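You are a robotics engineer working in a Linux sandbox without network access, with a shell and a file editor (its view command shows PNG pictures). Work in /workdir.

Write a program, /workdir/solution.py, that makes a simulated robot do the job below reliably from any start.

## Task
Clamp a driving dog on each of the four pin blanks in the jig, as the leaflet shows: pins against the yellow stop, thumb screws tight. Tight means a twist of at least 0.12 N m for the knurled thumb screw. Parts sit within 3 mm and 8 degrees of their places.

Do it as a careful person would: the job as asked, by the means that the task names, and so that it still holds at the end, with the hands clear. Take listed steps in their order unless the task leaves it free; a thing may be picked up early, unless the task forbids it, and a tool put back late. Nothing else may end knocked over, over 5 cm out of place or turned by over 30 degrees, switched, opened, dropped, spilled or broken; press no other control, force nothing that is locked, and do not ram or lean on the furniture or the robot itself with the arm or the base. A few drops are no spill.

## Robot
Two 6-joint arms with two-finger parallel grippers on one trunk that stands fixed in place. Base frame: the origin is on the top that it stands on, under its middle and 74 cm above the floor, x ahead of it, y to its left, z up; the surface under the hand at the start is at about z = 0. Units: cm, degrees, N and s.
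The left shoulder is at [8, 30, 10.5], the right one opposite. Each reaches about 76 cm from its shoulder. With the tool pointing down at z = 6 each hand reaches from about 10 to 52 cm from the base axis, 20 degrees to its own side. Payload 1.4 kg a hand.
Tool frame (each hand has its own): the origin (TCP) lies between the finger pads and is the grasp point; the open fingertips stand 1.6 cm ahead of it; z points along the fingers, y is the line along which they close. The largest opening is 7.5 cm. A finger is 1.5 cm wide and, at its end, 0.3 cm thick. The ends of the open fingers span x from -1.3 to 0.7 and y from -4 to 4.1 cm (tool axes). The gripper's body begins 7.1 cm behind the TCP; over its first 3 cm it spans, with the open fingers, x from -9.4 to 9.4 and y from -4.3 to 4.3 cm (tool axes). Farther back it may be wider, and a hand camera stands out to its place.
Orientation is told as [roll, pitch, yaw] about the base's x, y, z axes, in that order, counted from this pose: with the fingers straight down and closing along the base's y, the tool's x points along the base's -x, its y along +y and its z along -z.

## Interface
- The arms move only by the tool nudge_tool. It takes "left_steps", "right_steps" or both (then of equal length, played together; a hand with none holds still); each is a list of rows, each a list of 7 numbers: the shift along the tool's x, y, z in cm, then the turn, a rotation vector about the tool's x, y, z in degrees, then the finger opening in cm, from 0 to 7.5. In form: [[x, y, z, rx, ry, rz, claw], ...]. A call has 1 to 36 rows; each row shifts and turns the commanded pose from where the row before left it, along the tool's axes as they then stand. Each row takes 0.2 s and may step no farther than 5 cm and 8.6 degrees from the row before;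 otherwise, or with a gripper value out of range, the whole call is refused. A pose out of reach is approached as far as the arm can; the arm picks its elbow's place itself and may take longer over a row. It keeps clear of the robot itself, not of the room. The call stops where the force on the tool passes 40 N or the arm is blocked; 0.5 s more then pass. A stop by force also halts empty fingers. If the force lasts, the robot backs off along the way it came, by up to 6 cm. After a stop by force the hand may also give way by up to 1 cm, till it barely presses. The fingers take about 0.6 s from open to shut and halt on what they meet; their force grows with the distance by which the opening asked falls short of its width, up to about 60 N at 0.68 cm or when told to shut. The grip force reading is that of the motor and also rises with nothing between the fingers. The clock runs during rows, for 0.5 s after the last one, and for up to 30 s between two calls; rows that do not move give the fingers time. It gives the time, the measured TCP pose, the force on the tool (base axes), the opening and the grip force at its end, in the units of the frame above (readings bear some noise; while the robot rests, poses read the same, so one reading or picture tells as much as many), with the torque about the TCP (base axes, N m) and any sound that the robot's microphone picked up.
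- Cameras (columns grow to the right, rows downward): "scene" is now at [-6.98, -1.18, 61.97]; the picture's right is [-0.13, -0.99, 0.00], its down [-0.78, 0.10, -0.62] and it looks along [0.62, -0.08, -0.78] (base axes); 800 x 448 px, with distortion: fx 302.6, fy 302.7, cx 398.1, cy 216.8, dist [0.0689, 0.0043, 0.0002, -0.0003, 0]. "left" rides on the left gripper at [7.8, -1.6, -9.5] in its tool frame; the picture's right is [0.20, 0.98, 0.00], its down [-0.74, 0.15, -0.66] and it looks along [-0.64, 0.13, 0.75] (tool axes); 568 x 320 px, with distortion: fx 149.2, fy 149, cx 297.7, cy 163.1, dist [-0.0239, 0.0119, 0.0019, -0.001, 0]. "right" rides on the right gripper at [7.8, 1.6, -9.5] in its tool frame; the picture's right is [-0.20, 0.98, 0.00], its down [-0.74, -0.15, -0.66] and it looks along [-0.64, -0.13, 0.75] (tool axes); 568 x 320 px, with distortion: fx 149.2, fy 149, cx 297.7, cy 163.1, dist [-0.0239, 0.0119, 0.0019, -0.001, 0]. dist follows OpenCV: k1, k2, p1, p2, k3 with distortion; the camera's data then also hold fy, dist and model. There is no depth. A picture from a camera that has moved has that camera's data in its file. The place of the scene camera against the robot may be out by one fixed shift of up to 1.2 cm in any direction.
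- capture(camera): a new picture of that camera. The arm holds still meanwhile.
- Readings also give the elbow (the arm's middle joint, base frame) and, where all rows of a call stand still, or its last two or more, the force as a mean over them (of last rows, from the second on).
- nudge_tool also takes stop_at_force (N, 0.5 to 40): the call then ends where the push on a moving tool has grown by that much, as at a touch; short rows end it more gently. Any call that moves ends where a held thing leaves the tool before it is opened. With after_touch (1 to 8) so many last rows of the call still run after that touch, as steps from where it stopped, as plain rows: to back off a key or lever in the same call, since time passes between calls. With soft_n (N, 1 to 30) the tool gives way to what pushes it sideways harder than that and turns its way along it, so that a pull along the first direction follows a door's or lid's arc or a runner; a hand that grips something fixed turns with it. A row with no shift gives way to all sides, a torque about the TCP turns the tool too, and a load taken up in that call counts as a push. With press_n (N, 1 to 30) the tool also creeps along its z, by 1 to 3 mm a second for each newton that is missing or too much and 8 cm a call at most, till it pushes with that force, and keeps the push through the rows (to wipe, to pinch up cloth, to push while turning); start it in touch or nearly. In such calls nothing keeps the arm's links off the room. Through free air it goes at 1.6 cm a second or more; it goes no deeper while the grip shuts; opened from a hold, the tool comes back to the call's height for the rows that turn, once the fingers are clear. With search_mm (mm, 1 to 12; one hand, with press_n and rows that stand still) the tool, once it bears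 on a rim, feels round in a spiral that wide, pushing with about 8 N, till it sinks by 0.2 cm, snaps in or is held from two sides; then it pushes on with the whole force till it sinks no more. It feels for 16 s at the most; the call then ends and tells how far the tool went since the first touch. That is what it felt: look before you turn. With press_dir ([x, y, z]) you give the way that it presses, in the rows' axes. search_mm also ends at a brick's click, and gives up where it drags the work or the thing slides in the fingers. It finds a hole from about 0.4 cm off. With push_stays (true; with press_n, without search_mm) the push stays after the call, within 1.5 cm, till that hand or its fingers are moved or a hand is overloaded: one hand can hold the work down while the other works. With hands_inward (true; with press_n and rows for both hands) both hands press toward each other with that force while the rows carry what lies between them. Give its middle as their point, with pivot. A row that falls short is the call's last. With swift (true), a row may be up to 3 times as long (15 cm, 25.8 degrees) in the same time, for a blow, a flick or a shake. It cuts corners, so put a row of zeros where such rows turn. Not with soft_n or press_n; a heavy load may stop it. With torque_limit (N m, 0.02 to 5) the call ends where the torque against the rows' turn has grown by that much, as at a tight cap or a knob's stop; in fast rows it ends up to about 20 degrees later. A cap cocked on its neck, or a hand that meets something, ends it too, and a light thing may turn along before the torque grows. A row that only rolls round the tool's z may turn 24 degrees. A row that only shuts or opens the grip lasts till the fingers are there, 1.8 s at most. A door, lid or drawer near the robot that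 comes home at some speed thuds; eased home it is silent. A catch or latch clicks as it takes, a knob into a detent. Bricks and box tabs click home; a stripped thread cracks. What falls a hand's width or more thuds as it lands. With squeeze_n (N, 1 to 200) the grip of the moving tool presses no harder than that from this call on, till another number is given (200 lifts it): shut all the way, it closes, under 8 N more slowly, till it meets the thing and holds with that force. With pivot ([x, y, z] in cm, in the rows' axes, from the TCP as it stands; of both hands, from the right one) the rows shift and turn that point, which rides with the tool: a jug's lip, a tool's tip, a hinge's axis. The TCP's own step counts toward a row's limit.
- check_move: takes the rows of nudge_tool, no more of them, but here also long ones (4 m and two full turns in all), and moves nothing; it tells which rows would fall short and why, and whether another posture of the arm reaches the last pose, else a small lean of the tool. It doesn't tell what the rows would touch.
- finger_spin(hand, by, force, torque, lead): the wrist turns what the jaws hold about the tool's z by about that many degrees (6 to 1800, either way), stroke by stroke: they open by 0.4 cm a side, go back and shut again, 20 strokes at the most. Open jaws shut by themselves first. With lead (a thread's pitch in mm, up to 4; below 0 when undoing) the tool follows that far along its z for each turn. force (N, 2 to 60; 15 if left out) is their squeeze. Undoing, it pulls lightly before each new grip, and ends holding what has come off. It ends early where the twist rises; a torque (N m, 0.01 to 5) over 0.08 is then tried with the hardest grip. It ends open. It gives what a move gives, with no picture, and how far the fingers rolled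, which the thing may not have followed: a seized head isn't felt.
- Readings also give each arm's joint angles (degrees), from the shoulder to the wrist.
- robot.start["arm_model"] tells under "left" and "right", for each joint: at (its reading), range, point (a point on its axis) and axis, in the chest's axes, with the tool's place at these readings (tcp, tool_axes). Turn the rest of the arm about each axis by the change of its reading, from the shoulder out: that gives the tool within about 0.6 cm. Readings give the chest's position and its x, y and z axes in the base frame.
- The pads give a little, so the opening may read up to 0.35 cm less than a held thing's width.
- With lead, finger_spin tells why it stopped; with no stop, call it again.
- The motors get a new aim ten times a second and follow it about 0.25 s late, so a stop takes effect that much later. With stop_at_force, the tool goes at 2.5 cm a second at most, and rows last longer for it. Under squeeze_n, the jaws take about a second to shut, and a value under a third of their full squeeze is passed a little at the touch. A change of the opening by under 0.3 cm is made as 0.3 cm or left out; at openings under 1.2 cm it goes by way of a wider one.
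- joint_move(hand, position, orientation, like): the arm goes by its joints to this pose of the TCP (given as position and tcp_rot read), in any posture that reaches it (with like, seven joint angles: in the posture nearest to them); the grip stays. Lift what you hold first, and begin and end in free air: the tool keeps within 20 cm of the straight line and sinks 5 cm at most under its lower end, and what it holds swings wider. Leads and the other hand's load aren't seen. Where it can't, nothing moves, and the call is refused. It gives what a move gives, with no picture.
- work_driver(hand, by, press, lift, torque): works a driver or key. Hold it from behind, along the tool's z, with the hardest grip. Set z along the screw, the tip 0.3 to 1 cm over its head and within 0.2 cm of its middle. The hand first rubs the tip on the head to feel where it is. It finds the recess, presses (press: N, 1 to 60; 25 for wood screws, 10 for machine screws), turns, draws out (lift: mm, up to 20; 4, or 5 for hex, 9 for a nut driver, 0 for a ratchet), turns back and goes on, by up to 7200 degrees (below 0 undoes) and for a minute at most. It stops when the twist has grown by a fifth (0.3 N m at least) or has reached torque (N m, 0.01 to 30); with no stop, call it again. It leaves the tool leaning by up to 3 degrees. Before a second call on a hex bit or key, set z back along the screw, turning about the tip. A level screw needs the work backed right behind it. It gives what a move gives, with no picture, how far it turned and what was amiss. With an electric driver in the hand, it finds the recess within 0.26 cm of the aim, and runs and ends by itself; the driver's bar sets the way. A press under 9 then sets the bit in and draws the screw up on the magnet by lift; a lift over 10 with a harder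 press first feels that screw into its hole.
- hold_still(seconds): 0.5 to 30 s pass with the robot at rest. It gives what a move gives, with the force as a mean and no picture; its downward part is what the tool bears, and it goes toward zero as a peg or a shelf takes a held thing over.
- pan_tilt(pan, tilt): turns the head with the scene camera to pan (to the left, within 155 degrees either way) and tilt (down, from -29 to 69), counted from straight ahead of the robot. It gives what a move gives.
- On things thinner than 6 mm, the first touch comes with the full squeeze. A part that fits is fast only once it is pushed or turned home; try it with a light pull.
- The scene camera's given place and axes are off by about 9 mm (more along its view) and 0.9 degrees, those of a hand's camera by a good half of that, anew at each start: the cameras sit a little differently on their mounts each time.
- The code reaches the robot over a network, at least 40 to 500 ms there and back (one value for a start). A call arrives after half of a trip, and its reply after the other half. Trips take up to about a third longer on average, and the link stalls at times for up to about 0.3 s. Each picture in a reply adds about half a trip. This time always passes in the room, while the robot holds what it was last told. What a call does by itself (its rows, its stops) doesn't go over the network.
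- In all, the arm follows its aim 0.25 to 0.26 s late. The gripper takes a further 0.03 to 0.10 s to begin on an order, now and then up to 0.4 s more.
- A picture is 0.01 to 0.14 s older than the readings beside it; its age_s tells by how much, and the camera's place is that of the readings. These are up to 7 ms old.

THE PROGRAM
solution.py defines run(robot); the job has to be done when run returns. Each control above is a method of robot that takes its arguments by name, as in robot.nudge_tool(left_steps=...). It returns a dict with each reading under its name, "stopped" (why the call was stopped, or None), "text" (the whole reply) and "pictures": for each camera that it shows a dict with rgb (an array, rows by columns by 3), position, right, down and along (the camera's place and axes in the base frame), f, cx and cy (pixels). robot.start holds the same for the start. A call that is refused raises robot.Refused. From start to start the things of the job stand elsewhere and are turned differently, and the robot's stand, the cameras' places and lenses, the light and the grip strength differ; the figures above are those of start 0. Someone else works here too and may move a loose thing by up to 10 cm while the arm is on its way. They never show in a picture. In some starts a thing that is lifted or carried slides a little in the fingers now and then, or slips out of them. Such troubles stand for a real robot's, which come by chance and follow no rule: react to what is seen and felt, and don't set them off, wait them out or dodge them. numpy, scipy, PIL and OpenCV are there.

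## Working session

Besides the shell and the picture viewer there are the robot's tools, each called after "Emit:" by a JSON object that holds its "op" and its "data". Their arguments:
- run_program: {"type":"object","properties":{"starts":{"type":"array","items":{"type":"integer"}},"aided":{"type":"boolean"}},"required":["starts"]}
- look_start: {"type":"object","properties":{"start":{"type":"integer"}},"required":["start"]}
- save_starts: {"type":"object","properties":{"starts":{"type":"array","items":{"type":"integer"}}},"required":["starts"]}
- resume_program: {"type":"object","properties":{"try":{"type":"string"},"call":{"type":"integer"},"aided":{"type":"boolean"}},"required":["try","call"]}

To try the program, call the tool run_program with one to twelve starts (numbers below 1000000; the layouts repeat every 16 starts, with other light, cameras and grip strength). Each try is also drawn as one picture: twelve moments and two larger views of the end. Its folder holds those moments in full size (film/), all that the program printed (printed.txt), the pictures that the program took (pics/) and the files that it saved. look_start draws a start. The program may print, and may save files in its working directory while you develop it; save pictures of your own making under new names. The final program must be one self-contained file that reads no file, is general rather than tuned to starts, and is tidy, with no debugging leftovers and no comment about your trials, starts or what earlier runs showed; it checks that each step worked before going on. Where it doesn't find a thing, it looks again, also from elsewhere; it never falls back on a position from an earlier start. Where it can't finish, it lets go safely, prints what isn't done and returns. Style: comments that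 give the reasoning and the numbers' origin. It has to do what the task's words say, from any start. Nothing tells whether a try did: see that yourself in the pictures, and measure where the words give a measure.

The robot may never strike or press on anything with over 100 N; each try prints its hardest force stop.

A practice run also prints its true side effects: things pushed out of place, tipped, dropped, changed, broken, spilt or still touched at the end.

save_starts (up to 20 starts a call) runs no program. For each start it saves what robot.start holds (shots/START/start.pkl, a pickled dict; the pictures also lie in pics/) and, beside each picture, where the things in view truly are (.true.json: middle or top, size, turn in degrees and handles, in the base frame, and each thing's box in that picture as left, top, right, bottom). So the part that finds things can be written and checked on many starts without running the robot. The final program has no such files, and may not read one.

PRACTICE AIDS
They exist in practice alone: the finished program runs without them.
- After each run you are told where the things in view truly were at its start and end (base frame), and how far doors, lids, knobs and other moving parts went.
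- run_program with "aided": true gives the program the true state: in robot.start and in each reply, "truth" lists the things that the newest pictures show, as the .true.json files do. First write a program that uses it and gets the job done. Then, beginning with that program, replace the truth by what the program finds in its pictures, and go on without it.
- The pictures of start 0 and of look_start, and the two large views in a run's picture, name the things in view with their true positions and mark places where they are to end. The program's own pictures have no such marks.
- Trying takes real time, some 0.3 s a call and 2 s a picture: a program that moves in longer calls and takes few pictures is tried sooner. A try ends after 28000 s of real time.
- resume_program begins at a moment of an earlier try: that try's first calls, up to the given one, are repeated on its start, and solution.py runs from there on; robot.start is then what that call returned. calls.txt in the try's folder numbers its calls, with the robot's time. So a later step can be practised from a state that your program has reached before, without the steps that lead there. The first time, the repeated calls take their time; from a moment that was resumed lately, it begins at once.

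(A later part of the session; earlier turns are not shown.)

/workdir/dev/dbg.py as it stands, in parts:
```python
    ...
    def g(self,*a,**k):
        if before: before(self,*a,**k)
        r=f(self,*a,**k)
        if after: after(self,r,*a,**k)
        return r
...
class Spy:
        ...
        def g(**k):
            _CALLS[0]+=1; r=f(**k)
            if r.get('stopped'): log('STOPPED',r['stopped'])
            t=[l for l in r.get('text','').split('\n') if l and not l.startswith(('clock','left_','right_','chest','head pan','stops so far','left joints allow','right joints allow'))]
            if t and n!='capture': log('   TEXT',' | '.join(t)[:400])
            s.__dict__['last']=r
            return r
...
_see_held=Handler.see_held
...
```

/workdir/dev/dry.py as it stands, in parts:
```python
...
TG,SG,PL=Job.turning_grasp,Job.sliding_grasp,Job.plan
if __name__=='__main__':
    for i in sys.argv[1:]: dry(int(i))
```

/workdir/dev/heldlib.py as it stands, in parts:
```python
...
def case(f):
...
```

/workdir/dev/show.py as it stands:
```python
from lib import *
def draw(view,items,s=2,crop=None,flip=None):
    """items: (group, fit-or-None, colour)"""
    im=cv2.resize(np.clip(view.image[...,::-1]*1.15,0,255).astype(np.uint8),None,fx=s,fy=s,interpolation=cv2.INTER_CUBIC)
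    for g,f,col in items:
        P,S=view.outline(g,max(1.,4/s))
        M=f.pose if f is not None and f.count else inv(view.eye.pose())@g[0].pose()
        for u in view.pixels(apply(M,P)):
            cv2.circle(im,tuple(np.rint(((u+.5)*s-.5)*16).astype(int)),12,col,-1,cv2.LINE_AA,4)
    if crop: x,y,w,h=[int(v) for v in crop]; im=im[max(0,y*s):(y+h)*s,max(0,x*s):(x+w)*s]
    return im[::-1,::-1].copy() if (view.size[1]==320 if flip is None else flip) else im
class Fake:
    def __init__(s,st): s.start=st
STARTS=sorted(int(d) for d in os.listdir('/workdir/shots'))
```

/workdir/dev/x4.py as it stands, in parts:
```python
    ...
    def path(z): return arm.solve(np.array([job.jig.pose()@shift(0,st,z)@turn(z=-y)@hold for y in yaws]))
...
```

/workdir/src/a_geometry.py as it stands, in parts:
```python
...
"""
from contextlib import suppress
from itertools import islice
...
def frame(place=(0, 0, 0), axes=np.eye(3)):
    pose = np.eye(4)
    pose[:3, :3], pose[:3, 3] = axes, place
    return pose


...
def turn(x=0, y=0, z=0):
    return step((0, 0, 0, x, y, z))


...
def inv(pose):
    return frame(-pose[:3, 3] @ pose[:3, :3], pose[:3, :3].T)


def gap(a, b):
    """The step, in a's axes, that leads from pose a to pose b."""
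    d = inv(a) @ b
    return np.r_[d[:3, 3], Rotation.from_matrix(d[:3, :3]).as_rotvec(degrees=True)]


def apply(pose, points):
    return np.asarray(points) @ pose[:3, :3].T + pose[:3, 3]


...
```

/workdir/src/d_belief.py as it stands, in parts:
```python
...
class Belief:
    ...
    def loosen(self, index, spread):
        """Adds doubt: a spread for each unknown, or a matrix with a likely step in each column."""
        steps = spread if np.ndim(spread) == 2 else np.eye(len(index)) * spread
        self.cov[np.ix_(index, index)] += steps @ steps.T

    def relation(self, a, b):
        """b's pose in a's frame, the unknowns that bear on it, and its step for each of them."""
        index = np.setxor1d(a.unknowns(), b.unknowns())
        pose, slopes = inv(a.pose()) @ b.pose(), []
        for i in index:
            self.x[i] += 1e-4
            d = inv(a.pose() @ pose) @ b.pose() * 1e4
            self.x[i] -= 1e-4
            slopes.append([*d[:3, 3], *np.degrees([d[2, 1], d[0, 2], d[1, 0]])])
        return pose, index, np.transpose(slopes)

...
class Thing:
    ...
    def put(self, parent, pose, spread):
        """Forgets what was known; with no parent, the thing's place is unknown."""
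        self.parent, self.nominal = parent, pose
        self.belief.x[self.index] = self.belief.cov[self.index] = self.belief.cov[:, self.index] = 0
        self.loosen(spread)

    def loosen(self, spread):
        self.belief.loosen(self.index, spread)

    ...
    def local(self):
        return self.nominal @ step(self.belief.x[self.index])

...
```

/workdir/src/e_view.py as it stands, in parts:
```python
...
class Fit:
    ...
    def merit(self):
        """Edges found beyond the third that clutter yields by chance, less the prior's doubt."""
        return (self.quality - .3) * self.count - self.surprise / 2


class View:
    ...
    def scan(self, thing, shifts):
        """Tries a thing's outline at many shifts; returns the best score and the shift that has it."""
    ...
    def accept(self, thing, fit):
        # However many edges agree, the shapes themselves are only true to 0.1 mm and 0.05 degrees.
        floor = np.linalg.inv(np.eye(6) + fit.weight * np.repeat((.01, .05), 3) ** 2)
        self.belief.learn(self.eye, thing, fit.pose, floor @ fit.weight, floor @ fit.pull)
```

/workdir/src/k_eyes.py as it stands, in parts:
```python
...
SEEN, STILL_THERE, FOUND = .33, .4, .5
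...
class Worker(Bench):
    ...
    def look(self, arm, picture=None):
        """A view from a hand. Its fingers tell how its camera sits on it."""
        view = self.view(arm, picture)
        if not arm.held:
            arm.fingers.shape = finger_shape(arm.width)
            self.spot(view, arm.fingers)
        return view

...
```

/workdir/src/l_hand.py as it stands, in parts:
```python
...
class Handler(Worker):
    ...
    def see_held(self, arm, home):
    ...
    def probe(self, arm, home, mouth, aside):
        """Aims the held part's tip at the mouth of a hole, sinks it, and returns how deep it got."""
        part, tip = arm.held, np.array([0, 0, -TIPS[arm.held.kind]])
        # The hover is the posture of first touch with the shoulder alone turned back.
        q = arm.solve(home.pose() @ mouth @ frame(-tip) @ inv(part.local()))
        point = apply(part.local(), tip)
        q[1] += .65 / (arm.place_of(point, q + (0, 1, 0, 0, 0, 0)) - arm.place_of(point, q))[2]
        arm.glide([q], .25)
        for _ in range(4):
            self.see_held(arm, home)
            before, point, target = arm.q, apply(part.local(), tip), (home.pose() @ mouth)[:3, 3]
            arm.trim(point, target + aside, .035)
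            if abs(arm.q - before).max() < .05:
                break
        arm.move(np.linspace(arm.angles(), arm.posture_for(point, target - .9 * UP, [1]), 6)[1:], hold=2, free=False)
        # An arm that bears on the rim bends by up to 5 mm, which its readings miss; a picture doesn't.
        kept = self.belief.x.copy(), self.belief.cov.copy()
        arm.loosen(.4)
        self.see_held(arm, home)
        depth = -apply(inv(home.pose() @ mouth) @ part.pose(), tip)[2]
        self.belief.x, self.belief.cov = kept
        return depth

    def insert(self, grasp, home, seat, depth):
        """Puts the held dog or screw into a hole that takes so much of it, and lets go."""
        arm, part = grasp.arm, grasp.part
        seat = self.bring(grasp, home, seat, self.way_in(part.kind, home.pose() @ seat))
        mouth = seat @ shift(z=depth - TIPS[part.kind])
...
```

```bash
cd /workdir; cat src/n_run.py; cat dev/dbg.py dev/x8.py dev/heldlib.py dev/x11.py
```

```text
# ------------------------------------------------------------------------ when a step fails

STORE_DEPTHS = {'dog': 2.4, 'screw': 1.3}  # how deep a part stands in its block


class Supervisor(Finder):
    """Works through the leaflet's steps and mends what goes wrong."""

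    def station_of(self, part):
        return next((y for y, fitted in self.fitted[part.kind].items() if fitted is part), None)

    def lose(self, part):
        """Strikes a part off wherever it was. Its last place is kept as a hint."""
        station = self.station_of(part)
        self.fitted[part.kind].pop(station, None)
        self.done[part.kind].discard(station)
        part.put(None, part.pose(), 0)

    def back_off(self, arm):
        """Gets a hand out of the work: upward with a part that it carries, else open and backward."""
        part = arm.held
        if part and self.station_of(part) is not None:  # a pin that was being slid stays in its dog
            part.put(self.jig, *self.lying(part, self.station_of(part)))
        elif part and arm.width < EMPTY:
            self.lose(part)
        elif part:
            if self.room(arm).clearance(arm.angles()[None])[0] < 1:
                arm.lift(LIFTS[part.kind])
            return
        arm.open(arm.claw or max(arm.width + 1.1, 2.3))
        if self.room(arm).clearance(arm.angles()[None], 3)[0] < 2:
            arm.straight(arm.behind(arm.pose()))

    def put_back(self, grasp):
        """Returns the held part to its store or, failing that, sets it down where it is."""
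        arm, part, kind = grasp.arm, grasp.part, grasp.part.kind
        store, seat = self.stores[kind], PLACES[kind][self.parts[kind].index(part)]
        with suppress(Trouble):
            self.make_room(arm, store.pose()[:3, 3])
            if kind == 'pin':
                self.lay(grasp, store, seat)
            else:
                self.insert(grasp, store, seat, STORE_DEPTHS[kind])
            self.let_go(grasp, store, seat, IN_STORE[kind])
        self.back_off(arm)
        if arm.held:
            self.set_down(arm)
            self.back_off(arm)

    def set_down(self, arm):
        """Lowers a held part to whatever lies under it, and lets go."""
        path = arm.solve(line(arm.pose(), shift(z=-arm.pose()[2, 3]) @ arm.pose(), 100))
        free = np.cumprod((arm.margin(path) > 0) & (self.room(arm).clearance(np.nan_to_num(path)) > .1))
        if free.any():
            arm.glide(path[:free.sum()], .3, free=False)
        self.lose(arm.held)
        arm.open(arm.width + 1.1)

    def recover(self, trouble):
        for arm in self.arms:
            self.back_off(arm)
            arm.loosen(.3)
        thing = getattr(trouble, 'thing', None)
        if thing and thing.kind not in STORES:
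            self.seek([thing])
        elif thing:  # one sighting of so small a part may be chance
            sightings = (self.see_part(view, thing, NUDGED) for view in self.close_views(thing.pose()[:3, 3], 3))
            if len(list(islice(filter(None, sightings), 2))) < 2:
                self.lose(thing)
        if any(arm.held for arm in self.arms):
            grasp, station = self.errand
            if self.failures > 1 or station is None:  # a fresh grasp may do better
                self.put_back(grasp)

    def work(self):
        self.survey()
        trouble = None
        for _ in range(50):  # twelve parts, and room for retries
            kinds = [kind for kind in STORES if len(self.done[kind]) < len(STATIONS)]
            if not kinds or self.failures > 9:
                break
            try:
                if trouble:
                    self.recover(trouble)
                self.fit_next(kinds[0])
                trouble, self.failures = None, 0
            except (Trouble, self.robot.Refused, np.linalg.LinAlgError) as error:
                print(f'Trouble with a {kinds[0]}: {error}')
                trouble, self.failures = error, self.failures + 1

    def finish(self):
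        """Leaves the hands empty and clear of the work."""
        for arm in self.arms:
            with suppress(Trouble):
                self.back_off(arm)
                if arm.held:
                    self.put_back(self.errand[0])
            with suppress(Trouble):
                if arm.held:
                    self.set_down(arm)
                self.back_off(arm)
                self.park(arm, [self.heart()])


def run(robot):
    job = Supervisor(robot)
    try:
        job.work()
    except Trouble as trouble:
        print(f'Cannot begin: {trouble}')
    job.finish()
    steps = {'dog': 'dogs seated', 'pin': 'pins against the stop', 'screw': 'screws tight'}
    counts = ', '.join(f'{len(job.done[kind])} of {len(STATIONS)} {text}' for kind, text in steps.items())
    print('Done:' if all(len(done) == len(STATIONS) for done in job.done.values()) else 'NOT done; only', counts)

# ---- dev hooks
import pickle, time, traceback, os
np.set_printoptions(precision=2,suppress=True,linewidth=200)
_LOG=open('log.txt','w')
def log(*a): print(*a,file=_LOG,flush=True)
_N=[0]; _CUR={}
def _wrap(cls,name,after=None,before=None):
    f=getattr(cls,name)
    def g(self,*a,**k):
        if before: before(self,*a,**k)
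        r=f(self,*a,**k)
        if after: after(self,r,*a,**k)
        return r
    setattr(cls,name,g)
def _flush():
    if 'im' in _CUR:
        cv2.imwrite(_CUR['name'],_CUR['im'][::-1,::-1] if _CUR['flip'] else _CUR['im'],[1,85]); _CUR.clear()
def _view(self,v,arm=None,picture=None):
    _flush(); _N[0]+=1
    s=3 if arm else 2
    _CUR.update(s=s,name=f'v{_N[0]:03d}.jpg',flip=bool(arm),im=cv2.resize(np.clip(v.image[...,::-1]*1.15,0,255).astype(np.uint8),None,fx=s,fy=s,interpolation=cv2.INTER_CUBIC))
    log(f'-- view {_N[0]} {arm.side if arm else "scene"} call {_CALLS[0]}', arm.pose()[:3,3] if arm else '')
_wrap(Bench,'view',_view)
def _paint(view,group,col):
    if 'im' not in _CUR: return
    P,S=view.outline(group,2.5); M=inv(view.eye.pose())@group[0].pose(); s=_CUR['s']
    for u in view.pixels(apply(M,P)):
        cv2.circle(_CUR['im'],tuple(np.rint(((u+.5)*s-.5)*16).astype(int)),13,col,-1,cv2.LINE_AA,4)
_spot=Worker.spot
def spot(self,view,thing,*spreads,group=None,**k):
    was=inv(view.eye.pose())@thing.pose()
    r=_spot(self,view,thing,*spreads,group=group,**k)
    now=inv(view.eye.pose())@thing.pose()
    if r: log(f'   {thing.kind} q={r.quality:.2f} n={r.count} s={r.surprise:.1f} moved',gap(was,now),*(('in jig',(inv(self.jig.pose())@thing.pose())[:3,3],(inv(self.jig.pose())@thing.pose())[:3,2 if thing.kind=='screw' else 0]*57.3) if thing.kind in STORES and thing.parent not in self.stores.values() else ('z',thing.pose()[2,3].round(2))))
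    else:
        f=view.fit(group or [thing]); log(f'   {thing.kind} NOT SEEN q={f.quality:.2f} n={f.count} s={f.surprise:.1f}')
    _paint(view,group or [thing],(0,255,0) if r else (0,0,255))
    return r
Worker.spot=spot
_wrap(Bench,'find',lambda s,r,t,v:log('   find',t.kind,r,t.pose()[:2,3] if t.known() else '',np.degrees(np.arctan2(*t.pose()[1::-1,0])).round(1) if t.known() else ''))
_wrap(Arm,'move',lambda s,r,p,*a,**k:log(f'      move {s.side} n={len(p)} short',r,'q',s.q.round(1),'tw',s.twist,'w',s.width,'lead',s.lead.ravel()) )
_wrap(Arm,'trim',lambda s,r,*a,**k:log(f'   trim left {r:.3f}'))
_wrap(Arm,'grip',lambda s,r,*a,**k:log(f'   grip {r}'))
_wrap(Handler,'probe',lambda s,r,*a,**k:log(f'   ENTER depth {r:.2f}'))
_wrap(Job,"plan",lambda s,r,*a,**k:r and log(f'PLAN {r[0].part.kind} {s.parts[r[0].part.kind].index(r[0].part)} -> {r[1]} {r[0].arm.side} w={r[0].width} hold',r[0].hold[:3,3],'z',(r[0].part.pose()@r[0].hold)[:3,2]))
_wrap(Job,'turning_grasp',lambda s,r,*a:log('TURN',r[0].arm.side,len(r[1]),'z',r[1][0][:3,2]))
_wrap(Job,'sliding_grasp',lambda s,r,*a:log('SLIDE',r[0].arm.side,'stroke',round(r[1],2),'z',r[0].hold[:3,2]))
_CALLS=[0]; _REC=[]
_wrap(Arm,'send',lambda s,r,c,*a,**k:_REC.append(('send',s.side,np.array(c),np.array(r[s.side+'_joint angles'])[JOINTS],r[s.side+'_ft_force'],r[s.side+'_moment'],r['clock'])))
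_wrap(Arm,'read',lambda s,r,*a:_REC.append(('read',s.side,s.q.copy(),s.reading.copy(),s.held and s.held.kind)))
_wrap(View,'accept',lambda s,r,t,f:_REC.append(('fit',getattr(s.eye.parent,'side',None),t.kind,f.pose,f.weight,f.pull,s.eye.local(),t.pose())))
class Spy:
    def __init__(s,r): s.__dict__['r']=r
    def __getattr__(s,n):
        f=getattr(s.r,n)
        if n in('start','Refused'): return f
        def g(**k):
            _CALLS[0]+=1; r=f(**k)
            if r.get('stopped'): log('STOPPED',r['stopped'])
            t=[l for l in r.get('text','').split('\n') if l and not l.startswith(('clock','left_','right_','chest','head pan','stops so far','left joints allow','right joints allow'))]
            if t and n!='capture': log('   TEXT',' | '.join(t)[:400])
            s.__dict__['last']=r
            return r
        return g
def save(job,name):
    r=job.robot; job.robot=None
    for a in job.arms: a.robot=None
    try: pickle.dump(_state(job),open(name,'wb'))
    finally:
        job.robot=r
        for a in job.arms: a.robot=r
    log('SAVED',name,'call',_CALLS[0])
def _state(job):
    things=[job.overhead.parent,job.overhead]+job.things+[t for a in job.arms for t in (a.eye,a.fingers,a.stand)]
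    objs=[job.belief]+job.arms+things
    ref=lambda o: None if o is None else [k for k,x in enumerate(objs) if x is o][0]
    return dict(start={k:v for k,v in job._start.items()},x=job.belief.x,cov=job.belief.cov,things=[(ref(t.parent),t.nominal) for t in things],
        arms=[{**{k:v for k,v in a.__dict__.items() if isinstance(v,(np.ndarray,float,int))},'held':ref(a.held)} for a in job.arms],
        fitted={k:{y:ref(p) for y,p in d.items()} for k,d in job.fitted.items()},done=job.done,calls=_CALLS[0],drawn=job.drawn,failures=job.failures,
        errand=job.errand and (ref(job.errand[0].arm),ref(job.errand[0].part),{k:v for k,v in job.errand[0].__dict__.items() if k not in('arm','part')},job.errand[1]))
def restore(robot,st):
    class F: start=st['start']
    job=Supervisor(F); job.robot=robot; job._start=st['start']
    things=[job.overhead.parent,job.overhead]+job.things+[t for a in job.arms for t in (a.eye,a.fingers,a.stand)]
    objs=[job.belief]+job.arms+things
    job.belief.x,job.belief.cov=st['x'],st['cov']
    for t,(p,n) in zip(things,st['things']): t.parent,t.nominal=None if p is None else objs[p],n
    for a,d in zip(job.arms,st['arms']):
        a.__dict__.update(d); a.robot=robot; a.held=None if d['held'] is None else objs[d['held']]
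    job.fitted={k:{y:objs[p] for y,p in d.items()} for k,d in st['fitted'].items()}
    _CALLS[0]=st['calls']; job.done=st['done']; job.drawn=st.get('drawn',False); job.failures=st.get('failures',0)
    if st.get('errand'):
        a,p,d,y=st['errand']; g=Grasp.__new__(Grasp); g.__dict__.update(d,arm=objs[a],part=objs[p]); job.errand=g,y
    return job
def guarded(f):
    def run(robot):
        t=time.time()
        try: f(Spy(robot))
        except Exception: log(traceback.format_exc()); print(traceback.format_exc()[-400:])
        pickle.dump(_REC,open('rec.pkl','wb'))
        _flush(); print('calls',_CALLS[0],'views',_N[0],'real',round(time.time()-t),'cpu',round(time.process_time()))
    return run
def _fit_next(s,kind):
    name=f'{kind}{len(s.done[kind])}'+(f'_{s.failures}' if s.failures else '')+'.pkl'
    save(s,name)
_wrap(Finder,'fit_next',before=_fit_next)
_see_held=Handler.see_held
def see_held(s,arm,home):
    import copy
    st=_state(s); st.pop('start'); st=copy.deepcopy(st)
    try: return _see_held(s,arm,home)
    finally:
        if arm.held and arm.held.kind!='pin' and 'pictures' in s.robot.last and arm.side in s.robot.last['pictures']:
            objs=[s.belief]+s.things; os.makedirs('held',exist_ok=True)
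            pickle.dump((st,arm.side,[k for k,o in enumerate(objs) if o is home][0],s.robot.last['pictures'][arm.side],arm.held.local()),open(f'held/{_N[0]:03d}.pkl','wb'))
Handler.see_held=see_held
_wrap(Arm,'resync',before=lambda s:log('   resync'))
def _rec(s,t):
    log('RECOVER',t,[f.name for f in traceback.extract_tb(t.__traceback__) if f.name!='g'][1:]); save(s,f'trouble{_CALLS[0]}.pkl')
_wrap(Supervisor,'recover',before=_rec)
_wrap(Job,'stroke',lambda s,r,*a:log('   STROKE',r))
_init=Supervisor.__init__
def _i(s,robot): _init(s,robot); s._start=robot.start
Supervisor.__init__=_i
_wrap(Finder,'hunt',lambda s,r,p:log('FOUND',p.kind,p.pose()[:3,3],'tilt',angle(p.pose()[:3,0 if p.kind=='pin' else 2],UP).round()),lambda s,p:log('HUNT',p.kind,p.nominal[:3,3]))
_wrap(Finder,'stopover',lambda s,r,p:log('STOPOVER',r[0].arm.side,'w',r[0].width,'z',(p.pose()@r[0].hold)[:3,2],'->',r[1][:3,3],r[1][:3,2]))
_wrap(Supervisor,'put_back',before=lambda s,g:log('PUTBACK'))
_wrap(Supervisor,'set_down',before=lambda s,g:log('SETDOWN'))
run=guarded(run)
"""offline bench for held parts: case(run, view) -> job, arm, home, picture"""
import sys,glob,re,copy,io; sys.path.insert(0,'/workdir/dev')
import post; from post import *
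post.log=lambda *a:None
_starts={}
def case(f):
    run=f.split('/')[-3]
    if run not in _starts: _starts[run]=pickle.load(open(f'/workdir/runs/{run}/dog0.pkl','rb'))['start']
    st,side,home,pic,loc=pickle.load(open(f,'rb')); st['start']=_starts[run]
    class R:
        def capture(s,camera): return {'pictures':{camera:pic}}
        last={}
    job=restore(R(),st); arm=job.arms[side=='right']
    return job,arm,([job.belief]+job.things)[home],pic,loc
def bright(pic):
    im=pic['rgb'][...,::-1].astype(float); return np.clip(255*(im/np.percentile(im,70)*.55)**.6,0,255).astype(np.uint8)
def tile(view,pic,part,pose=None,s=6,w=48,h=56,text='',strength=True):
    M=inv(view.eye.pose())@part.pose() if pose is None else pose
    P,S=view.outline([part]); c=view.pixels(M[:3,3]).astype(int); x0,y0=c[0]-w//2,c[1]-h//2
    im=cv2.resize(bright(pic)[y0:y0+h,x0:x0+w],None,fx=s,fy=s,interpolation=cv2.INTER_CUBIC)
    if len(P):
        uv,across,_=view.project(M,P,S); off,stg=view.edges_near(uv,across,1.5)
        for u,o,g,a in zip(uv,off,stg,across):
            col=(0,255,0) if g>.4 and abs(o)<.7 else (0,255,255) if g>.15 and abs(o)<.7 else (0,0,255)
            cv2.circle(im,tuple(np.rint(((u-(x0,y0)+.5)*s-.5)*16).astype(int)),24,col,-1,cv2.LINE_AA,4)
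    im=np.ascontiguousarray(im[::-1,::-1]); cv2.putText(im,text,(3,16),0,.5,(0,255,255),1); return im
def sheet(ims,n=5):
    ims=ims+[np.zeros_like(ims[0])]*(-len(ims)%n)
    cv2.imwrite('/tmp/a.jpg',np.vstack([np.hstack(ims[k:k+n]) for k in range(0,len(ims),n)]),[1,88])
# recovery test: one station only; each part is once dropped, or refused twice, or its store is misplaced
def run(robot):
    global STATIONS
    job=Supervisor(robot); job.survey(); job.survey=lambda:None
    rng=np.random.default_rng(int(abs(robot.start['left_position'][0]*100+robot.start['right_position'][1]*1e4)))
    STATIONS=(STATIONS[rng.integers(4)],)
    mode={k:rng.choice(MODES) for k in STORES}; count={k:0 for k in STORES}; print(STATIONS,{k:str(v) for k,v in mode.items()})
    bring,errand_for=Handler.bring,Finder.errand_for
    def ef(s,kind):
        if mode[kind]=='moved' and not count[kind]:
            count[kind]=1; st=s.stores[kind]
            for _ in range(200):
                d=apply(turn(z=rng.uniform(0,360)),(rng.uniform(3,10),0,0)); p=st.pose()[:3,3]+d
                if all(norm((p-o.pose()[:3,3])[:2])>min(norm((st.pose()-o.pose())[:2,3]),20)-1 for o in (s.jig,s.leaflet,*s.stores.values()) if o is not st and o.known()) and 22<min(norm(p-a.chain.base) for a in s.arms)<58: break
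            st.nominal=frame(d)@st.nominal@turn(z=rng.uniform(-15,15)); log('MOVED',kind,d)
        return errand_for(s,kind)
    def br(s,grasp,home,seat,way):
        kind=grasp.part.kind; arm=grasp.arm; part=grasp.part
        if mode[kind]=='back' and count[kind]<2:
            count[kind]+=1; raise Trouble('dev refusal')
        if mode[kind]=='drop' and not count[kind]:
            count[kind]=1; place=home.pose()@seat
            turns=[(t@inv(grasp.twin),c) for t,c in twins(kind)]
            cost=grasp_costs(Room(job,arm,grasp.opening),place,turns,inv(part.local())[None],place@way,-.2)
            path=job.room(arm).route(job.stand_off(arm,place@way[0]@turns[cost.argmin()][0]@inv(part.local())))
            share=rng.choice([.15,.3,.45,.6]); rec=[]
            class Stop(Exception): pass
            def grab(c,**k): rec.extend(c); raise Stop
            arm.send=grab
            try: arm.glide(path)
            except Stop: pass
            del arm.send
            k=max(int(share*(len(rec)-2)),2); rows=[]
            for n,aim in enumerate(arm.chain.tool(np.array(rec[:k+1]))):
                for p in line(arm.aim,aim,int(max(norm(gap(arm.aim,aim).reshape(2,3))/(4.95,8.4)))+1):
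                    row=np.rint(gap(arm.aim,p)*np.repeat((100,10),3))/np.repeat((100,10),3)
                    rows.append([*row.tolist(),0. if n<k-1 else grasp.opening+1]); arm.aim=arm.aim@step(row)
            r=robot.nudge_tool(**{arm.side+'_steps':rows}); arm.read(r); arm.resync(); arm.grip(35)
            log('DROP',kind,share,part.pose()[:3,3]); raise Stopped('dev drop')
        return bring(s,grasp,home,seat,way)
    Handler.bring,Finder.errand_for=br,ef
    job.work(); job.finish(); print(job.done)
run=guarded(run)
```

```bash
cd /workdir; cp -r src /tmp/src_backup_6; cat dev/edit.py dev/post.py dev/build.py dev/held.py; ls runs/031_start211/held | tr '\n' ' '; grep -c "" runs/031_start211/log.txt; grep -n "NOT SEEN" runs/031_*/log.txt | awk '{print $1,$2}' | sed 's/:[0-9]*:/ /' | sort | uniq -c
```

```text
def sub(f,a,b,n=1):
    f='/workdir/src/'+f if '/' not in f else f
    s=open(f).read(); assert a in s,(f,a); open(f,'w').write(s.replace(a,b) if n==0 else s.replace(a,b,n))
from show import *
_o=open
def open_(p,*a): return _o('/tmp/log.txt',*a) if p=='log.txt' else _o(p,*a)
exec(compile(_o('/workdir/dev/dbg.py').read().replace("open('log.txt','w')","sys.stdout"),'dbg','exec'),globals())
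def pic(run,name):
    d=json.load(open(f'/workdir/runs/{run}/pics/{name}.json')); d['rgb']=cv2.imread(f'/workdir/runs/{run}/pics/{name}.png')[...,::-1]
    return d
def load(run,name):
    st=pickle.load(open(f'/workdir/runs/{run}/{name}','rb')); return restore(None,st)
import glob,sys
src=''.join(open(f).read() for f in sorted(glob.glob('/workdir/src/[a-y]_*.py')))
for f in sys.argv[1:]: src+='\n'+open(f).read()
open('/workdir/solution.py','w').write(src.rstrip()+'\n')
import re,glob,sys,numpy as np
for pat in sys.argv[1:]:
    print('==',pat); D={}; Q={}
    for f in sorted(glob.glob(f'/workdir/runs/{pat}*/log.txt')):
        held=None; view=0; kind=None
        for l in open(f):
            if l.startswith('PLAN'): kind=l.split()[1]; held=False
            if l.startswith('-- view'): view=l.split()[2]
            if l.startswith('   grip') and held is False: held=True
            m=re.search(r' w (\S+) ',l)
            if held and m and float(m[1])>{'dog':2.,'pin':1.8,'screw':2.8}[kind] and 'ENTER' not in l: held=None
            if 'ENTER' in l: D.setdefault(kind,[]).append(float(l.split()[-1]))
            if held and l.startswith('   '+kind+' '):
                Q.setdefault(kind,[]).append((float(re.search(r'q=(\S+)',l)[1]),int(re.search(r'n=(\d+)',l)[1])))
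                m=re.search(r'moved \[(.*?)\]',l)
                if m:
                    v=np.array(m[1].split(),float)
                    if np.linalg.norm(v[:3])>.14 or np.linalg.norm(v[3:])>3: print(f.split('/')[-2],view,l.strip()[:80])
    for k,v in D.items(): print(k,'depths',np.histogram(v,np.arange(0,1.11,.1))[0])
    for k,v in Q.items(): print(k,'q',np.percentile(np.array(v)[:,0],[2,10,50,90]).round(2),'n',np.percentile(np.array(v)[:,1],[2,10,50,90]))
007.pkl 008.pkl 009.pkl 010.pkl 011.pkl 012.pkl 013.pkl 132
     15 runs/031_start204/log.txt  dog
      9 runs/031_start204/log.txt  leaflet
     19 runs/031_start204/log.txt  pin
     21 runs/031_start204/log.txt  screw
      1 runs/031_start205/log.txt  jig
     12 runs/031_start205/log.txt  leaflet
     56 runs/031_start205/log.txt  pin
     69 runs/031_start205/log.txt  screw
     33 runs/031_start209/log.txt  dog
      1 runs/031_start209/log.txt  jig
     38 runs/031_start209/log.txt  leaflet
     32 runs/031_start209/log.txt  pin
     46 runs/031_start209/log.txt  screw
      2 runs/031_start210/log.txt  screw
      4 runs/031_start211/log.txt  dog
      4 runs/031_start211/log.txt  screw
      1 runs/031_start214/log.txt  dog
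      5 runs/031_start214/log.txt  screw
```

```bash
cd /workdir; . dev/env.sh; python - <<'E'
import sys; sys.path.insert(0,'/workdir/dev'); from edit import sub
sub('a_geometry.py','from contextlib import suppress','from contextlib import contextmanager, suppress')
sub('d_belief.py','''    def relation(self, a, b):''','''    @contextmanager
    def trial(self):
        """What is learnt or doubted within is forgotten again."""
        kept = self.x.copy(), self.cov.copy()
        yield
        self.x, self.cov = kept

    def relation(self, a, b):''')
sub('l_hand.py','''        kept = self.belief.x.copy(), self.belief.cov.copy()
        arm.loosen(.4)
        self.see_held(arm, home)
        depth = -apply(inv(home.pose() @ mouth) @ part.pose(), tip)[2]
        self.belief.x, self.belief.cov = kept
        return depth
''','''        with self.belief.trial():
            arm.loosen(.4)
            self.see_held(arm, home)
            return -apply(inv(home.pose() @ mouth) @ part.pose(), tip)[2]
''')
sub('m_loose.py','''            kept = self.belief.x.copy(), self.belief.cov.copy()
            part.put(self.belief, pose, spread)
            merits = np.zeros(len(views))
            for k, view in enumerate(views):
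                fit = view.fit([part])
                merits[k] = (fit.quality - STILL_THERE) * fit.count
                if merits[k] > 0:
                    view.accept(part, fit)
            pose, part.parent = part.pose(), None
            self.belief.x, self.belief.cov = kept
''','''            with self.belief.trial():
                part.put(self.belief, pose, spread)
                merits = np.zeros(len(views))
                for k, view in enumerate(views):
                    fit = view.fit([part])
                    merits[k] = (fit.quality - STILL_THERE) * fit.count
                    if merits[k] > 0:
                        view.accept(part, fit)
                pose, part.parent = part.pose(), None
''')
E
cat > dev/wide.py <<'E'
from heldlib import *
import time
def wide(job,view,arm,part):
    place=part.local(); rough=[]; fits=[]
    shifts=np.array([(x,0,z) for x in np.arange(-1.5,1.51,.12) for z in np.arange(-.48,.49,.12)])@arm.pose()[:3,:3].T
    nominal=part.nominal
    with job.belief.trial():
        for z in (0,.8,1.6,2.4):
            for r in range(-60,61,8):
                pose=frame(place[:3,3]+(0,0,z))@turn(y=r)@frame(axes=place[:3,:3])
                part.put(arm,pose,0); score,aside=view.scan(part,shifts)
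                rough.append((score,frame(aside@arm.pose()[:3,:3])@pose))
        for sc,pose in sorted(rough,key=lambda g:-g[0])[:10]:
            part.put(arm,pose,np.kron(np.eye(2),pose[:3,:3].T)*(.2,.02,.2,.3,6,.3))
            f=view.fit([part]); fits.append((f,inv(arm.pose())@view.eye.pose()@f.pose,sc))
    part.nominal=nominal
    return sorted(fits,key=lambda p:-p[0].merit())
if __name__=='__main__':
  for pat in sys.argv[1:]:
    for f in sorted(glob.glob(f'/workdir/runs/{pat}/held/*.pkl')):
        job,arm,home,pic,loc=case(f); part=arm.held; was=part.local()
        views=[]; look=job.look
        job.look=lambda *a:(views.append(look(*a)),views[-1])[1]
        try: fit=post._see_held(job,arm,home)
        except Trouble as e: print(f,e); continue
        q=fit.quality if fit else 0
        if q<.62:
            t=time.time(); now=part.local(); w=wide(job,views[0],arm,part); b=w[0]
            print(f.split('/')[-3][4:],f[-7:-4],part.kind,f'q {q:.2f} n {fit.count if fit else 0} m {fit.merit() if fit else 0:.1f} | wide q {b[0].quality:.2f} n {b[0].count} m {b[0].merit():.1f}',(b[1]-now)[:3,3],gap(now,b[1])[3:].round(),f'{time.time()-t:.1f}s',flush=True)
E
python dev/build.py; cat dev/show.py | head -20; cd dev; (time python wide.py 031_start211 031_start205 031_start209 > /tmp/w1.txt) 2>&1 | grep real & (python wide.py 031_start20[1-4] 031_start21[02-5] > /tmp/w2.txt); wait; cat /tmp/w1.txt /tmp/w2.txt | cut -c1-130 | head -120; wc -l /tmp/w?.txt; ls ../runs/031*/held/* | wc -l
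```

```text
from lib import *
def draw(view,items,s=2,crop=None,flip=None):
    """items: (group, fit-or-None, colour)"""
    im=cv2.resize(np.clip(view.image[...,::-1]*1.15,0,255).astype(np.uint8),None,fx=s,fy=s,interpolation=cv2.INTER_CUBIC)
    for g,f,col in items:
        P,S=view.outline(g,max(1.,4/s))
        M=f.pose if f is not None and f.count else inv(view.eye.pose())@g[0].pose()
        for u in view.pixels(apply(M,P)):
            cv2.circle(im,tuple(np.rint(((u+.5)*s-.5)*16).astype(int)),12,col,-1,cv2.LINE_AA,4)
    if crop: x,y,w,h=[int(v) for v in crop]; im=im[max(0,y*s):(y+h)*s,max(0,x*s):(x+w)*s]
    return im[::-1,::-1].copy() if (view.size[1]==320 if flip is None else flip) else im
class Fake:
    def __init__(s,st): s.start=st
STARTS=sorted(int(d) for d in os.listdir('/workdir/shots'))
real	3m5.927s
start211 007 dog q 0.45 n 39 m 5.4 | wide q 0.64 n 38 m 12.1 [-0.12 -0.    0.42] [28.  0.  0.] 1.4s
start211 008 dog q 0.46 n 44 m 6.8 | wide q 0.67 n 54 m 19.7 [ 1.17 -0.01  1.16] [-23.  -0.   0.] 1.8s
start211 009 dog q 0.42 n 42 m 2.5 | wide q 0.65 n 71 m 24.0 [1.48 0.01 2.25] [-39.   0.  -0.] 1.1s
start211 010 dog q 0.34 n 33 m 0.3 | wide q 0.77 n 63 m 29.2 [1.29 0.   1.74] [-33.   0.   0.] 1.6s
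start211 011 dog q 0.34 n 37 m 0.1 | wide q 0.48 n 51 m 8.7 [ 1.36 -0.01  2.72] [-48.  -0.   0.] 1.2s
start211 012 dog q 0.40 n 41 m 2.6 | wide q 0.42 n 30 m 3.6 [-1.44  0.    1.86] [-38.  -0.   0.] 1.0s
start211 013 dog q 0.35 n 38 m 1.1 | wide q 0.57 n 26 m 6.5 [-1.08  0.    1.28] [-37.  -0.  -0.] 1.0s
start205 012 dog q 0.61 n 43 m 13.3 | wide q 0.70 n 37 m 13.9 [-0.05  0.   -0.  ] [ 5. -0. -0.] 1.4s
start205 013 dog q 0.58 n 40 m 11.3 | wide q 0.77 n 35 m 15.8 [-0.06  0.   -0.07] [ 7.  0. -0.] 1.0s
start205 014 dog q 0.60 n 38 m 11.2 | wide q 0.71 n 31 m 12.1 [-0.14 -0.01  0.24] [-0.  0.  0.] 1.0s
start205 020 dog q 0.44 n 40 m 5.5 | wide q 0.58 n 45 m 12.5 [ 0.04  0.01 -0.14] [-7.  0. -0.] 1.0s
start205 021 dog q 0.45 n 35 m 5.1 | wide q 0.56 n 35 m 8.7 [-0.15 -0.    0.19] [38.  0.  0.] 1.2s
start205 022 dog q 0.52 n 33 m 7.2 | wide q 0.57 n 40 m 10.7 [ 0.04  0.01 -0.15] [-7.  0. -0.] 1.1s
start205 023 dog q 0.51 n 39 m 8.3 | wide q 0.62 n 41 m 12.0 [-0.07  0.   -0.18] [-11.   0.  -0.] 1.0s
start205 029 dog q 0.58 n 43 m 11.9 | wide q 0.75 n 37 m 15.7 [-0.06  0.   -0.02] [ 5. -0.  0.] 1.5s
start205 030 dog q 0.50 n 41 m 8.1 | wide q 0.64 n 41 m 12.8 [-0.09 -0.01  0.05] [ 5. -0.  0.] 1.5s
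start205 031 dog q 0.57 n 41 m 11.0 | wide q 0.61 n 36 m 11.0 [-0.09 -0.    0.05] [ 4. -0.  0.] 1.0s
start205 032 dog q 0.53 n 41 m 9.3 | wide q 0.65 n 36 m 12.2 [-0.15 -0.01  0.14] [ 4. -0.  0.] 1.6s
start205 039 dog q 0.56 n 45 m 11.3 | wide q 0.63 n 39 m 12.4 [-0.11 -0.    0.1 ] [-0. -0.  0.] 1.6s
start205 040 dog q 0.59 n 42 m 12.2 | wide q 0.62 n 37 m 11.4 [-0.14 -0.    0.11] [3. 0. 0.] 1.3s
start205 041 dog q 0.57 n 40 m 10.6 | wide q 0.75 n 32 m 13.3 [-0.17 -0.    0.11] [4. 0. 0.] 1.0s
start205 042 dog q 0.57 n 42 m 11.4 | wide q 0.60 n 40 m 11.3 [-0.22 -0.01  0.31] [10.  0.  0.] 1.6s
start205 043 dog q 0.58 n 41 m 11.4 | wide q 0.58 n 43 m 11.1 [-0.22 -0.01  0.31] [10.  0.  0.] 1.2s
start205 044 dog q 0.60 n 33 m 9.8 | wide q 0.71 n 30 m 12.1 [-0.1  0.   0. ] [ 4. -0. -0.] 1.2s
start205 107 screw q 0.60 n 20 m 5.9 | wide q 0.60 n 22 m 6.3 [-0.02 -0.    0.21] [-31.   6.   0.] 0.9s
start205 108 screw q 0.58 n 24 m 6.4 | wide q 0.48 n 23 m 4.0 [ 0.01 -0.   -0.02] [-51.   9.   0.] 1.1s
start205 109 screw q 0.50 n 16 m 3.1 | wide q 0.64 n 22 m 6.9 [ 0.27  0.   -0.43] [-45.   8.   0.] 1.1s
start205 110 screw q 0.45 n 19 m 2.7 | wide q 0.64 n 19 m 6.3 [-0.41 -0.    0.3 ] [-40.   7.   0.] 1.2s
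start205 111 screw q 0.42 n 22 m 2.6 | wide q 0.71 n 21 m 8.5 [ 0.05  0.   -0.25] [-41.   7.   0.] 1.1s
start205 112 screw q 0.40 n 18 m 1.7 | wide q 0.62 n 23 m 7.2 [ 0.02  0.   -0.21] [-40.   7.   0.] 0.9s
start205 113 screw q 0.39 n 19 m 1.6 | wide q 0.59 n 27 m 7.7 [ 0.11  0.   -0.31] [-41.   7.  -0.] 1.2s
start205 114 screw q 0.58 n 20 m 5.2 | wide q 0.79 n 19 m 8.9 [ 0.06 -0.   -0.18] [-47.   8.   0.] 1.1s
start205 115 screw q 0.43 n 21 m 2.6 | wide q 0.66 n 19 m 6.7 [-0.2   0.    0.09] [-41.   7.   0.] 0.9s
start209 007 dog q 0.62 n 41 m 12.6 | wide q 0.64 n 41 m 12.1 [-0.24 -0.01  0.32] [-1. -0.  0.] 1.4s
start209 008 dog q 0.54 n 39 m 9.0 | wide q 0.67 n 38 m 14.0 [-0.05  0.   -0.09] [ 3. -0. -0.] 1.3s
start209 009 dog q 0.40 n 37 m 3.6 | wide q 0.64 n 37 m 11.0 [-0.22 -0.01  0.18] [13.  0.  0.] 1.3s
start209 010 dog q 0.45 n 40 m 6.1 | wide q 0.64 n 40 m 13.0 [-0.12 -0.    0.01] [15.  0.  0.] 1.7s
start209 011 dog q 0.48 n 35 m 6.4 | wide q 0.64 n 40 m 12.8 [-0.11 -0.    0.  ] [14.  0.  0.] 1.5s
start209 012 dog q 0.51 n 38 m 7.8 | wide q 0.68 n 41 m 15.4 [-0.08 -0.   -0.02] [13.  0. -0.] 1.6s
start209 013 dog q 0.43 n 34 m 4.6 | wide q 0.60 n 31 m 9.1 [-0.25 -0.01  0.24] [3. 0. 0.] 1.7s
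start209 022 dog q 0.52 n 34 m 7.4 | wide q 0.55 n 43 m 9.5 [ 0.01  0.01 -0.09] [35. -0. -0.] 1.5s
start209 027 dog q 0.57 n 40 m 10.6 | wide q 0.70 n 44 m 17.4 [ 0.02  0.01 -0.13] [-5.  0. -0.] 1.6s
start209 029 dog q 0.53 n 38 m 8.9 | wide q 0.65 n 43 m 15.0 [ 0.02  0.01 -0.2 ] [-6.  0. -0.] 1.8s
start209 030 dog q 0.54 n 38 m 9.2 | wide q 0.68 n 42 m 15.3 [-0.06  0.01 -0.11] [-6.  0. -0.] 1.6s
start209 099 screw q 0.57 n 24 m 6.4 | wide q 0.63 n 20 m 6.4 [ 0.27  0.   -0.48] [-19. -53.   0.] 1.4s
start209 100 screw q 0.60 n 19 m 5.5 | wide q 0.68 n 20 m 7.4 [ 0.29  0.   -0.44] [-17. -46.   0.] 1.3s
start209 101 screw q 0.52 n 21 m 4.5 | wide q 0.68 n 20 m 7.4 [ 0.29  0.   -0.44] [-17. -46.   0.] 1.4s
start209 121 screw q 0.46 n 17 m 2.7 | wide q 0.95 n 20 m 12.3 [-1.02 -0.    1.07] [-22.   0.  -0.] 1.4s
start209 122 screw q 0.47 n 15 m 2.5 | wide q 0.87 n 15 m 8.5 [-1.04  0.    1.08] [-20.   0.  -0.] 1.5s
start209 123 screw q 0.42 n 15 m 1.8 | wide q 0.88 n 17 m 9.8 [-1.08 -0.    1.14] [-21.   0.  -0.] 1.4s
start209 124 screw q 0.50 n 14 m 2.8 | wide q 0.95 n 20 m 12.4 [-0.72 -0.    0.66] [-22.   0.  -0.] 1.3s
start209 125 screw q 0.44 n 14 m 2.0 | wide q 0.84 n 19 m 10.2 [-1.1   0.    1.17] [-21.   0.  -0.] 1.1s
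start209 126 screw q 0.51 n 14 m 2.9 | wide q 0.86 n 22 m 12.1 [-1.1   0.    1.22] [-24.   0.  -0.] 1.0s
start209 134 screw q 0.58 n 10 m 2.8 | wide q 0.95 n 19 m 12.2 [-0.33  0.    0.3 ] [-12.   0.  -0.] 1.2s
start209 166 screw q 0.54 n 19 m 4.5 | wide q 0.50 n 20 m 3.6 [ 0.22  0.   -0.41] [-19. -52.  -0.] 1.2s
start209 209 screw q 0.48 n 16 m 2.8 | wide q 0.82 n 17 m 8.8 [-0.45 -0.    0.51] [ 6. -1. -0.] 1.0s
start209 210 screw q 0.49 n 19 m 3.6 | wide q 0.79 n 15 m 7.2 [-0.47 -0.    0.52] [ 6. -1. -0.] 0.9s
start209 211 screw q 0.57 n 18 m 4.9 | wide q 0.75 n 17 m 7.6 [-0.47 -0.    0.51] [ 6. -1. -0.] 0.9s
start209 212 screw q 0.61 n 24 m 7.3 | wide q 0.80 n 21 m 10.2 [-0.45 -0.    0.41] [ 8. -1.  0.] 1.1s
start209 240 screw q 0.41 n 16 m 1.7 | wide q 0.48 n 24 m 4.1 [ 0.13  0.01 -0.42] [-29. -50.  -0.] 1.1s
start201 127 screw q 0.61 n 22 m 6.8 | wide q 0.57 n 16 m 4.1 [-0.6  -0.    0.37] [-48.  18.   0.] 1.1s
start201 154 screw q 0.60 n 19 m 5.7 | wide q 0.82 n 17 m 8.7 [-0.11 -0.    0.18] [-57.  -0.  -0.] 0.8s
start201 158 screw q 0.52 n 13 m 2.8 | wide q 0.50 n 17 m 3.3 [-0.33 -0.   -0.13] [-10.  -0.  -0.] 1.1s
start201 185 screw q 0.40 n 11 m 1.1 | wide q 0.49 n 16 m 3.0 [-1.53  0.    2.14] [-20.   3.   0.] 1.1s
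start202 037 dog q 0.61 n 40 m 12.2 | wide q 0.76 n 41 m 18.8 [-0.    0.   -0.06] [ 5. -0. -0.] 1.5s
start202 127 screw q 0.58 n 24 m 6.7 | wide q 0.75 n 20 m 8.9 [ 0.04  0.   -0.01] [-49. -28.  -0.] 0.9s
start202 130 screw q 0.54 n 24 m 5.7 | wide q 0.66 n 22 m 7.6 [-0.31  0.    0.37] [-49. -28.  -0.] 1.0s
start202 132 screw q 0.57 n 24 m 6.5 | wide q 0.79 n 22 m 10.6 [-0.05  0.    0.08] [-50. -29.  -0.] 0.9s
start202 188 screw q 0.53 n 15 m 3.5 | wide q 0.62 n 19 m 6.0 [-0.11 -0.   -0.06] [-51.  -9.  -0.] 1.0s
start203 012 dog q 0.61 n 42 m 13.0 | wide q 0.66 n 49 m 17.0 [ 0.11  0.01 -0.04] [ 4. -0. -0.] 1.6s
start203 039 dog q 0.62 n 48 m 15.2 | wide q 0.85 n 39 m 21.2 [-0.02  0.   -0.02] [2. 0. 0.] 1.6s
start203 101 screw q 0.52 n 17 m 3.8 | wide q 0.54 n 17 m 4.1 [-0.41 -0.    0.43] [-3. -1. -0.] 1.2s
start203 102 screw q 0.57 n 16 m 4.3 | wide q 0.60 n 19 m 5.8 [1.39 0.   0.5 ] [-34. -12.  -0.] 1.4s
start204 012 dog q 0.59 n 42 m 12.0 | wide q 0.60 n 41 m 11.7 [-0.27 -0.    0.01] [-10.  -0.   0.] 1.8s
start204 024 dog q 0.57 n 34 m 9.0 | wide q 0.68 n 35 m 11.5 [-0.08  0.    0.02] [-9.  0.  0.] 1.4s
start204 041 dog q 0.59 n 44 m 12.6 | wide q 0.63 n 40 m 13.3 [-0.02  0.   -0.04] [-3. -0. -0.] 1.1s
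start204 136 screw q 0.57 n 21 m 5.7 | wide q 0.65 n 22 m 7.7 [ 0.38  0.   -0.32] [-22.   0.  -0.] 1.3s
start210 143 screw q 0.43 n 20 m 2.7 | wide q 0.78 n 23 m 10.2 [-0.18 -0.    0.09] [2. 2. 0.] 0.9s
start210 144 screw q 0.61 n 23 m 7.2 | wide q 0.68 n 21 m 7.9 [-0.31  0.    0.34] [-1. -1. -0.] 0.8s
start212 125 screw q 0.58 n 21 m 5.8 | wide q 0.75 n 20 m 9.0 [-0.14  0.    0.25] [-53. -30.   0.] 1.2s
start212 128 screw q 0.56 n 21 m 5.4 | wide q 0.57 n 23 m 6.1 [ 0.06 -0.   -0.3 ] [-44. -25.   0.] 0.9s
start212 180 screw q 0.61 n 23 m 7.1 | wide q 0.78 n 24 m 11.2 [-0.02 -0.    0.02] [-37. -44.   0.] 1.1s
start212 181 screw q 0.57 n 27 m 7.2 | wide q 0.75 n 21 m 9.4 [-0.29  0.    0.45] [-40. -48.   0.] 0.9s
start212 182 screw q 0.58 n 29 m 8.2 | wide q 0.83 n 20 m 10.2 [-0.02 -0.    0.03] [-36. -44.   0.] 0.9s
start212 183 screw q 0.56 n 27 m 7.0 | wide q 0.73 n 19 m 8.1 [ 0.01 -0.   -0.04] [-38. -45.   0.] 0.8s
start212 184 screw q 0.50 n 20 m 4.0 | wide q 0.76 n 21 m 9.5 [ 0.05  0.   -0.08] [-36. -43.   0.] 0.8s
start213 007 dog q 0.60 n 63 m 18.5 | wide q 0.62 n 63 m 19.6 [ 0.08  0.01 -0.15] [ 0. -0. -0.] 1.1s
start213 027 dog q 0.60 n 37 m 11.0 | wide q 0.74 n 42 m 18.1 [-0.04 -0.   -0.01] [ 0. -0. -0.] 1.0s
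start213 040 dog q 0.61 n 40 m 12.5 | wide q 0.66 n 43 m 15.1 [-0.01  0.   -0.06] [-6. -0. -0.] 1.0s
start213 184 screw q 0.50 n 24 m 4.8 | wide q 0.84 n 19 m 10.1 [-0.12 -0.    0.17] [-44. -37.  -0.] 0.8s
start213 187 screw q 0.52 n 17 m 3.8 | wide q 0.89 n 16 m 9.3 [ 0.04  0.   -0.04] [-43. -36.  -0.] 0.8s
start214 011 dog q 0.57 n 40 m 10.8 | wide q 0.60 n 39 m 11.3 [-0.04  0.    0.05] [-0.  0. -0.] 0.9s
start214 012 dog q 0.51 n 30 m 6.2 | wide q 0.61 n 31 m 8.5 [-0.1  -0.    0.11] [7. 0. 0.] 1.0s
start214 013 dog q 0.59 n 34 m 9.8 | wide q 0.65 n 35 m 12.1 [-0.03  0.    0.  ] [ 1. -0. -0.] 1.1s
start214 027 dog q 0.61 n 36 m 11.1 | wide q 0.64 n 33 m 11.1 [-0.16 -0.    0.24] [-3. -0. -0.] 0.8s
start214 032 dog q 0.61 n 33 m 10.0 | wide q 0.68 n 35 m 13.1 [-0.04 -0.    0.01] [ 1. -0.  0.] 1.1s
start214 134 screw q 0.60 n 18 m 5.2 | wide q 0.64 n 13 m 4.4 [ 0.07  0.   -0.21] [-8. 44.  0.] 0.8s
start214 135 screw q 0.55 n 20 m 4.9 | wide q 0.62 n 18 m 5.2 [-0.09 -0.   -0.05] [-8. 45.  0.] 1.1s
start214 160 screw q 0.44 n 24 m 3.0 | wide q 0.58 n 17 m 4.6 [ 0.01  0.   -0.07] [ 0. 42. -0.] 1.0s
start214 161 screw q 0.44 n 23 m 3.1 | wide q 0.79 n 19 m 9.2 [ 0.22  0.   -0.33] [ 0. 44. -0.] 0.7s
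start214 162 screw q 0.51 n 19 m 3.9 | wide q 0.58 n 13 m 3.6 [-0.46 -0.    0.39] [ 0. 42.  0.] 0.7s
start214 163 screw q 0.44 n 18 m 2.5 | wide q 0.50 n 14 m 2.6 [-0.27  0.    0.33] [ 0. 10.  0.] 1.1s
start214 164 screw q 0.34 n 15 m 0.6 | wide q 0.64 n 13 m 4.4 [-0.31 -0.    0.22] [ 0. 43.  0.] 0.7s
start214 189 screw q 0.61 n 22 m 6.8 | wide q 0.66 n 26 m 8.3 [ 0.26  0.01 -0.37] [-50. -18.  -0.] 0.8s
start214 190 screw q 0.62 n 22 m 7.0 | wide q 0.70 n 26 m 9.1 [ 0.26  0.01 -0.35] [-50. -19.  -0.] 0.9s
start215 155 screw q 0.62 n 15 m 4.7 | wide q 0.79 n 15 m 7.2 [ 0.07  0.   -0.1 ] [-43. -37.   0.] 0.7s
start215 180 screw q 0.56 n 18 m 4.7 | wide q 0.66 n 17 m 5.9 [-0.28  0.    0.42] [-63.  -0.   0.] 0.8s
   60 /tmp/w1.txt
   47 /tmp/w2.txt
  107 total
493
```

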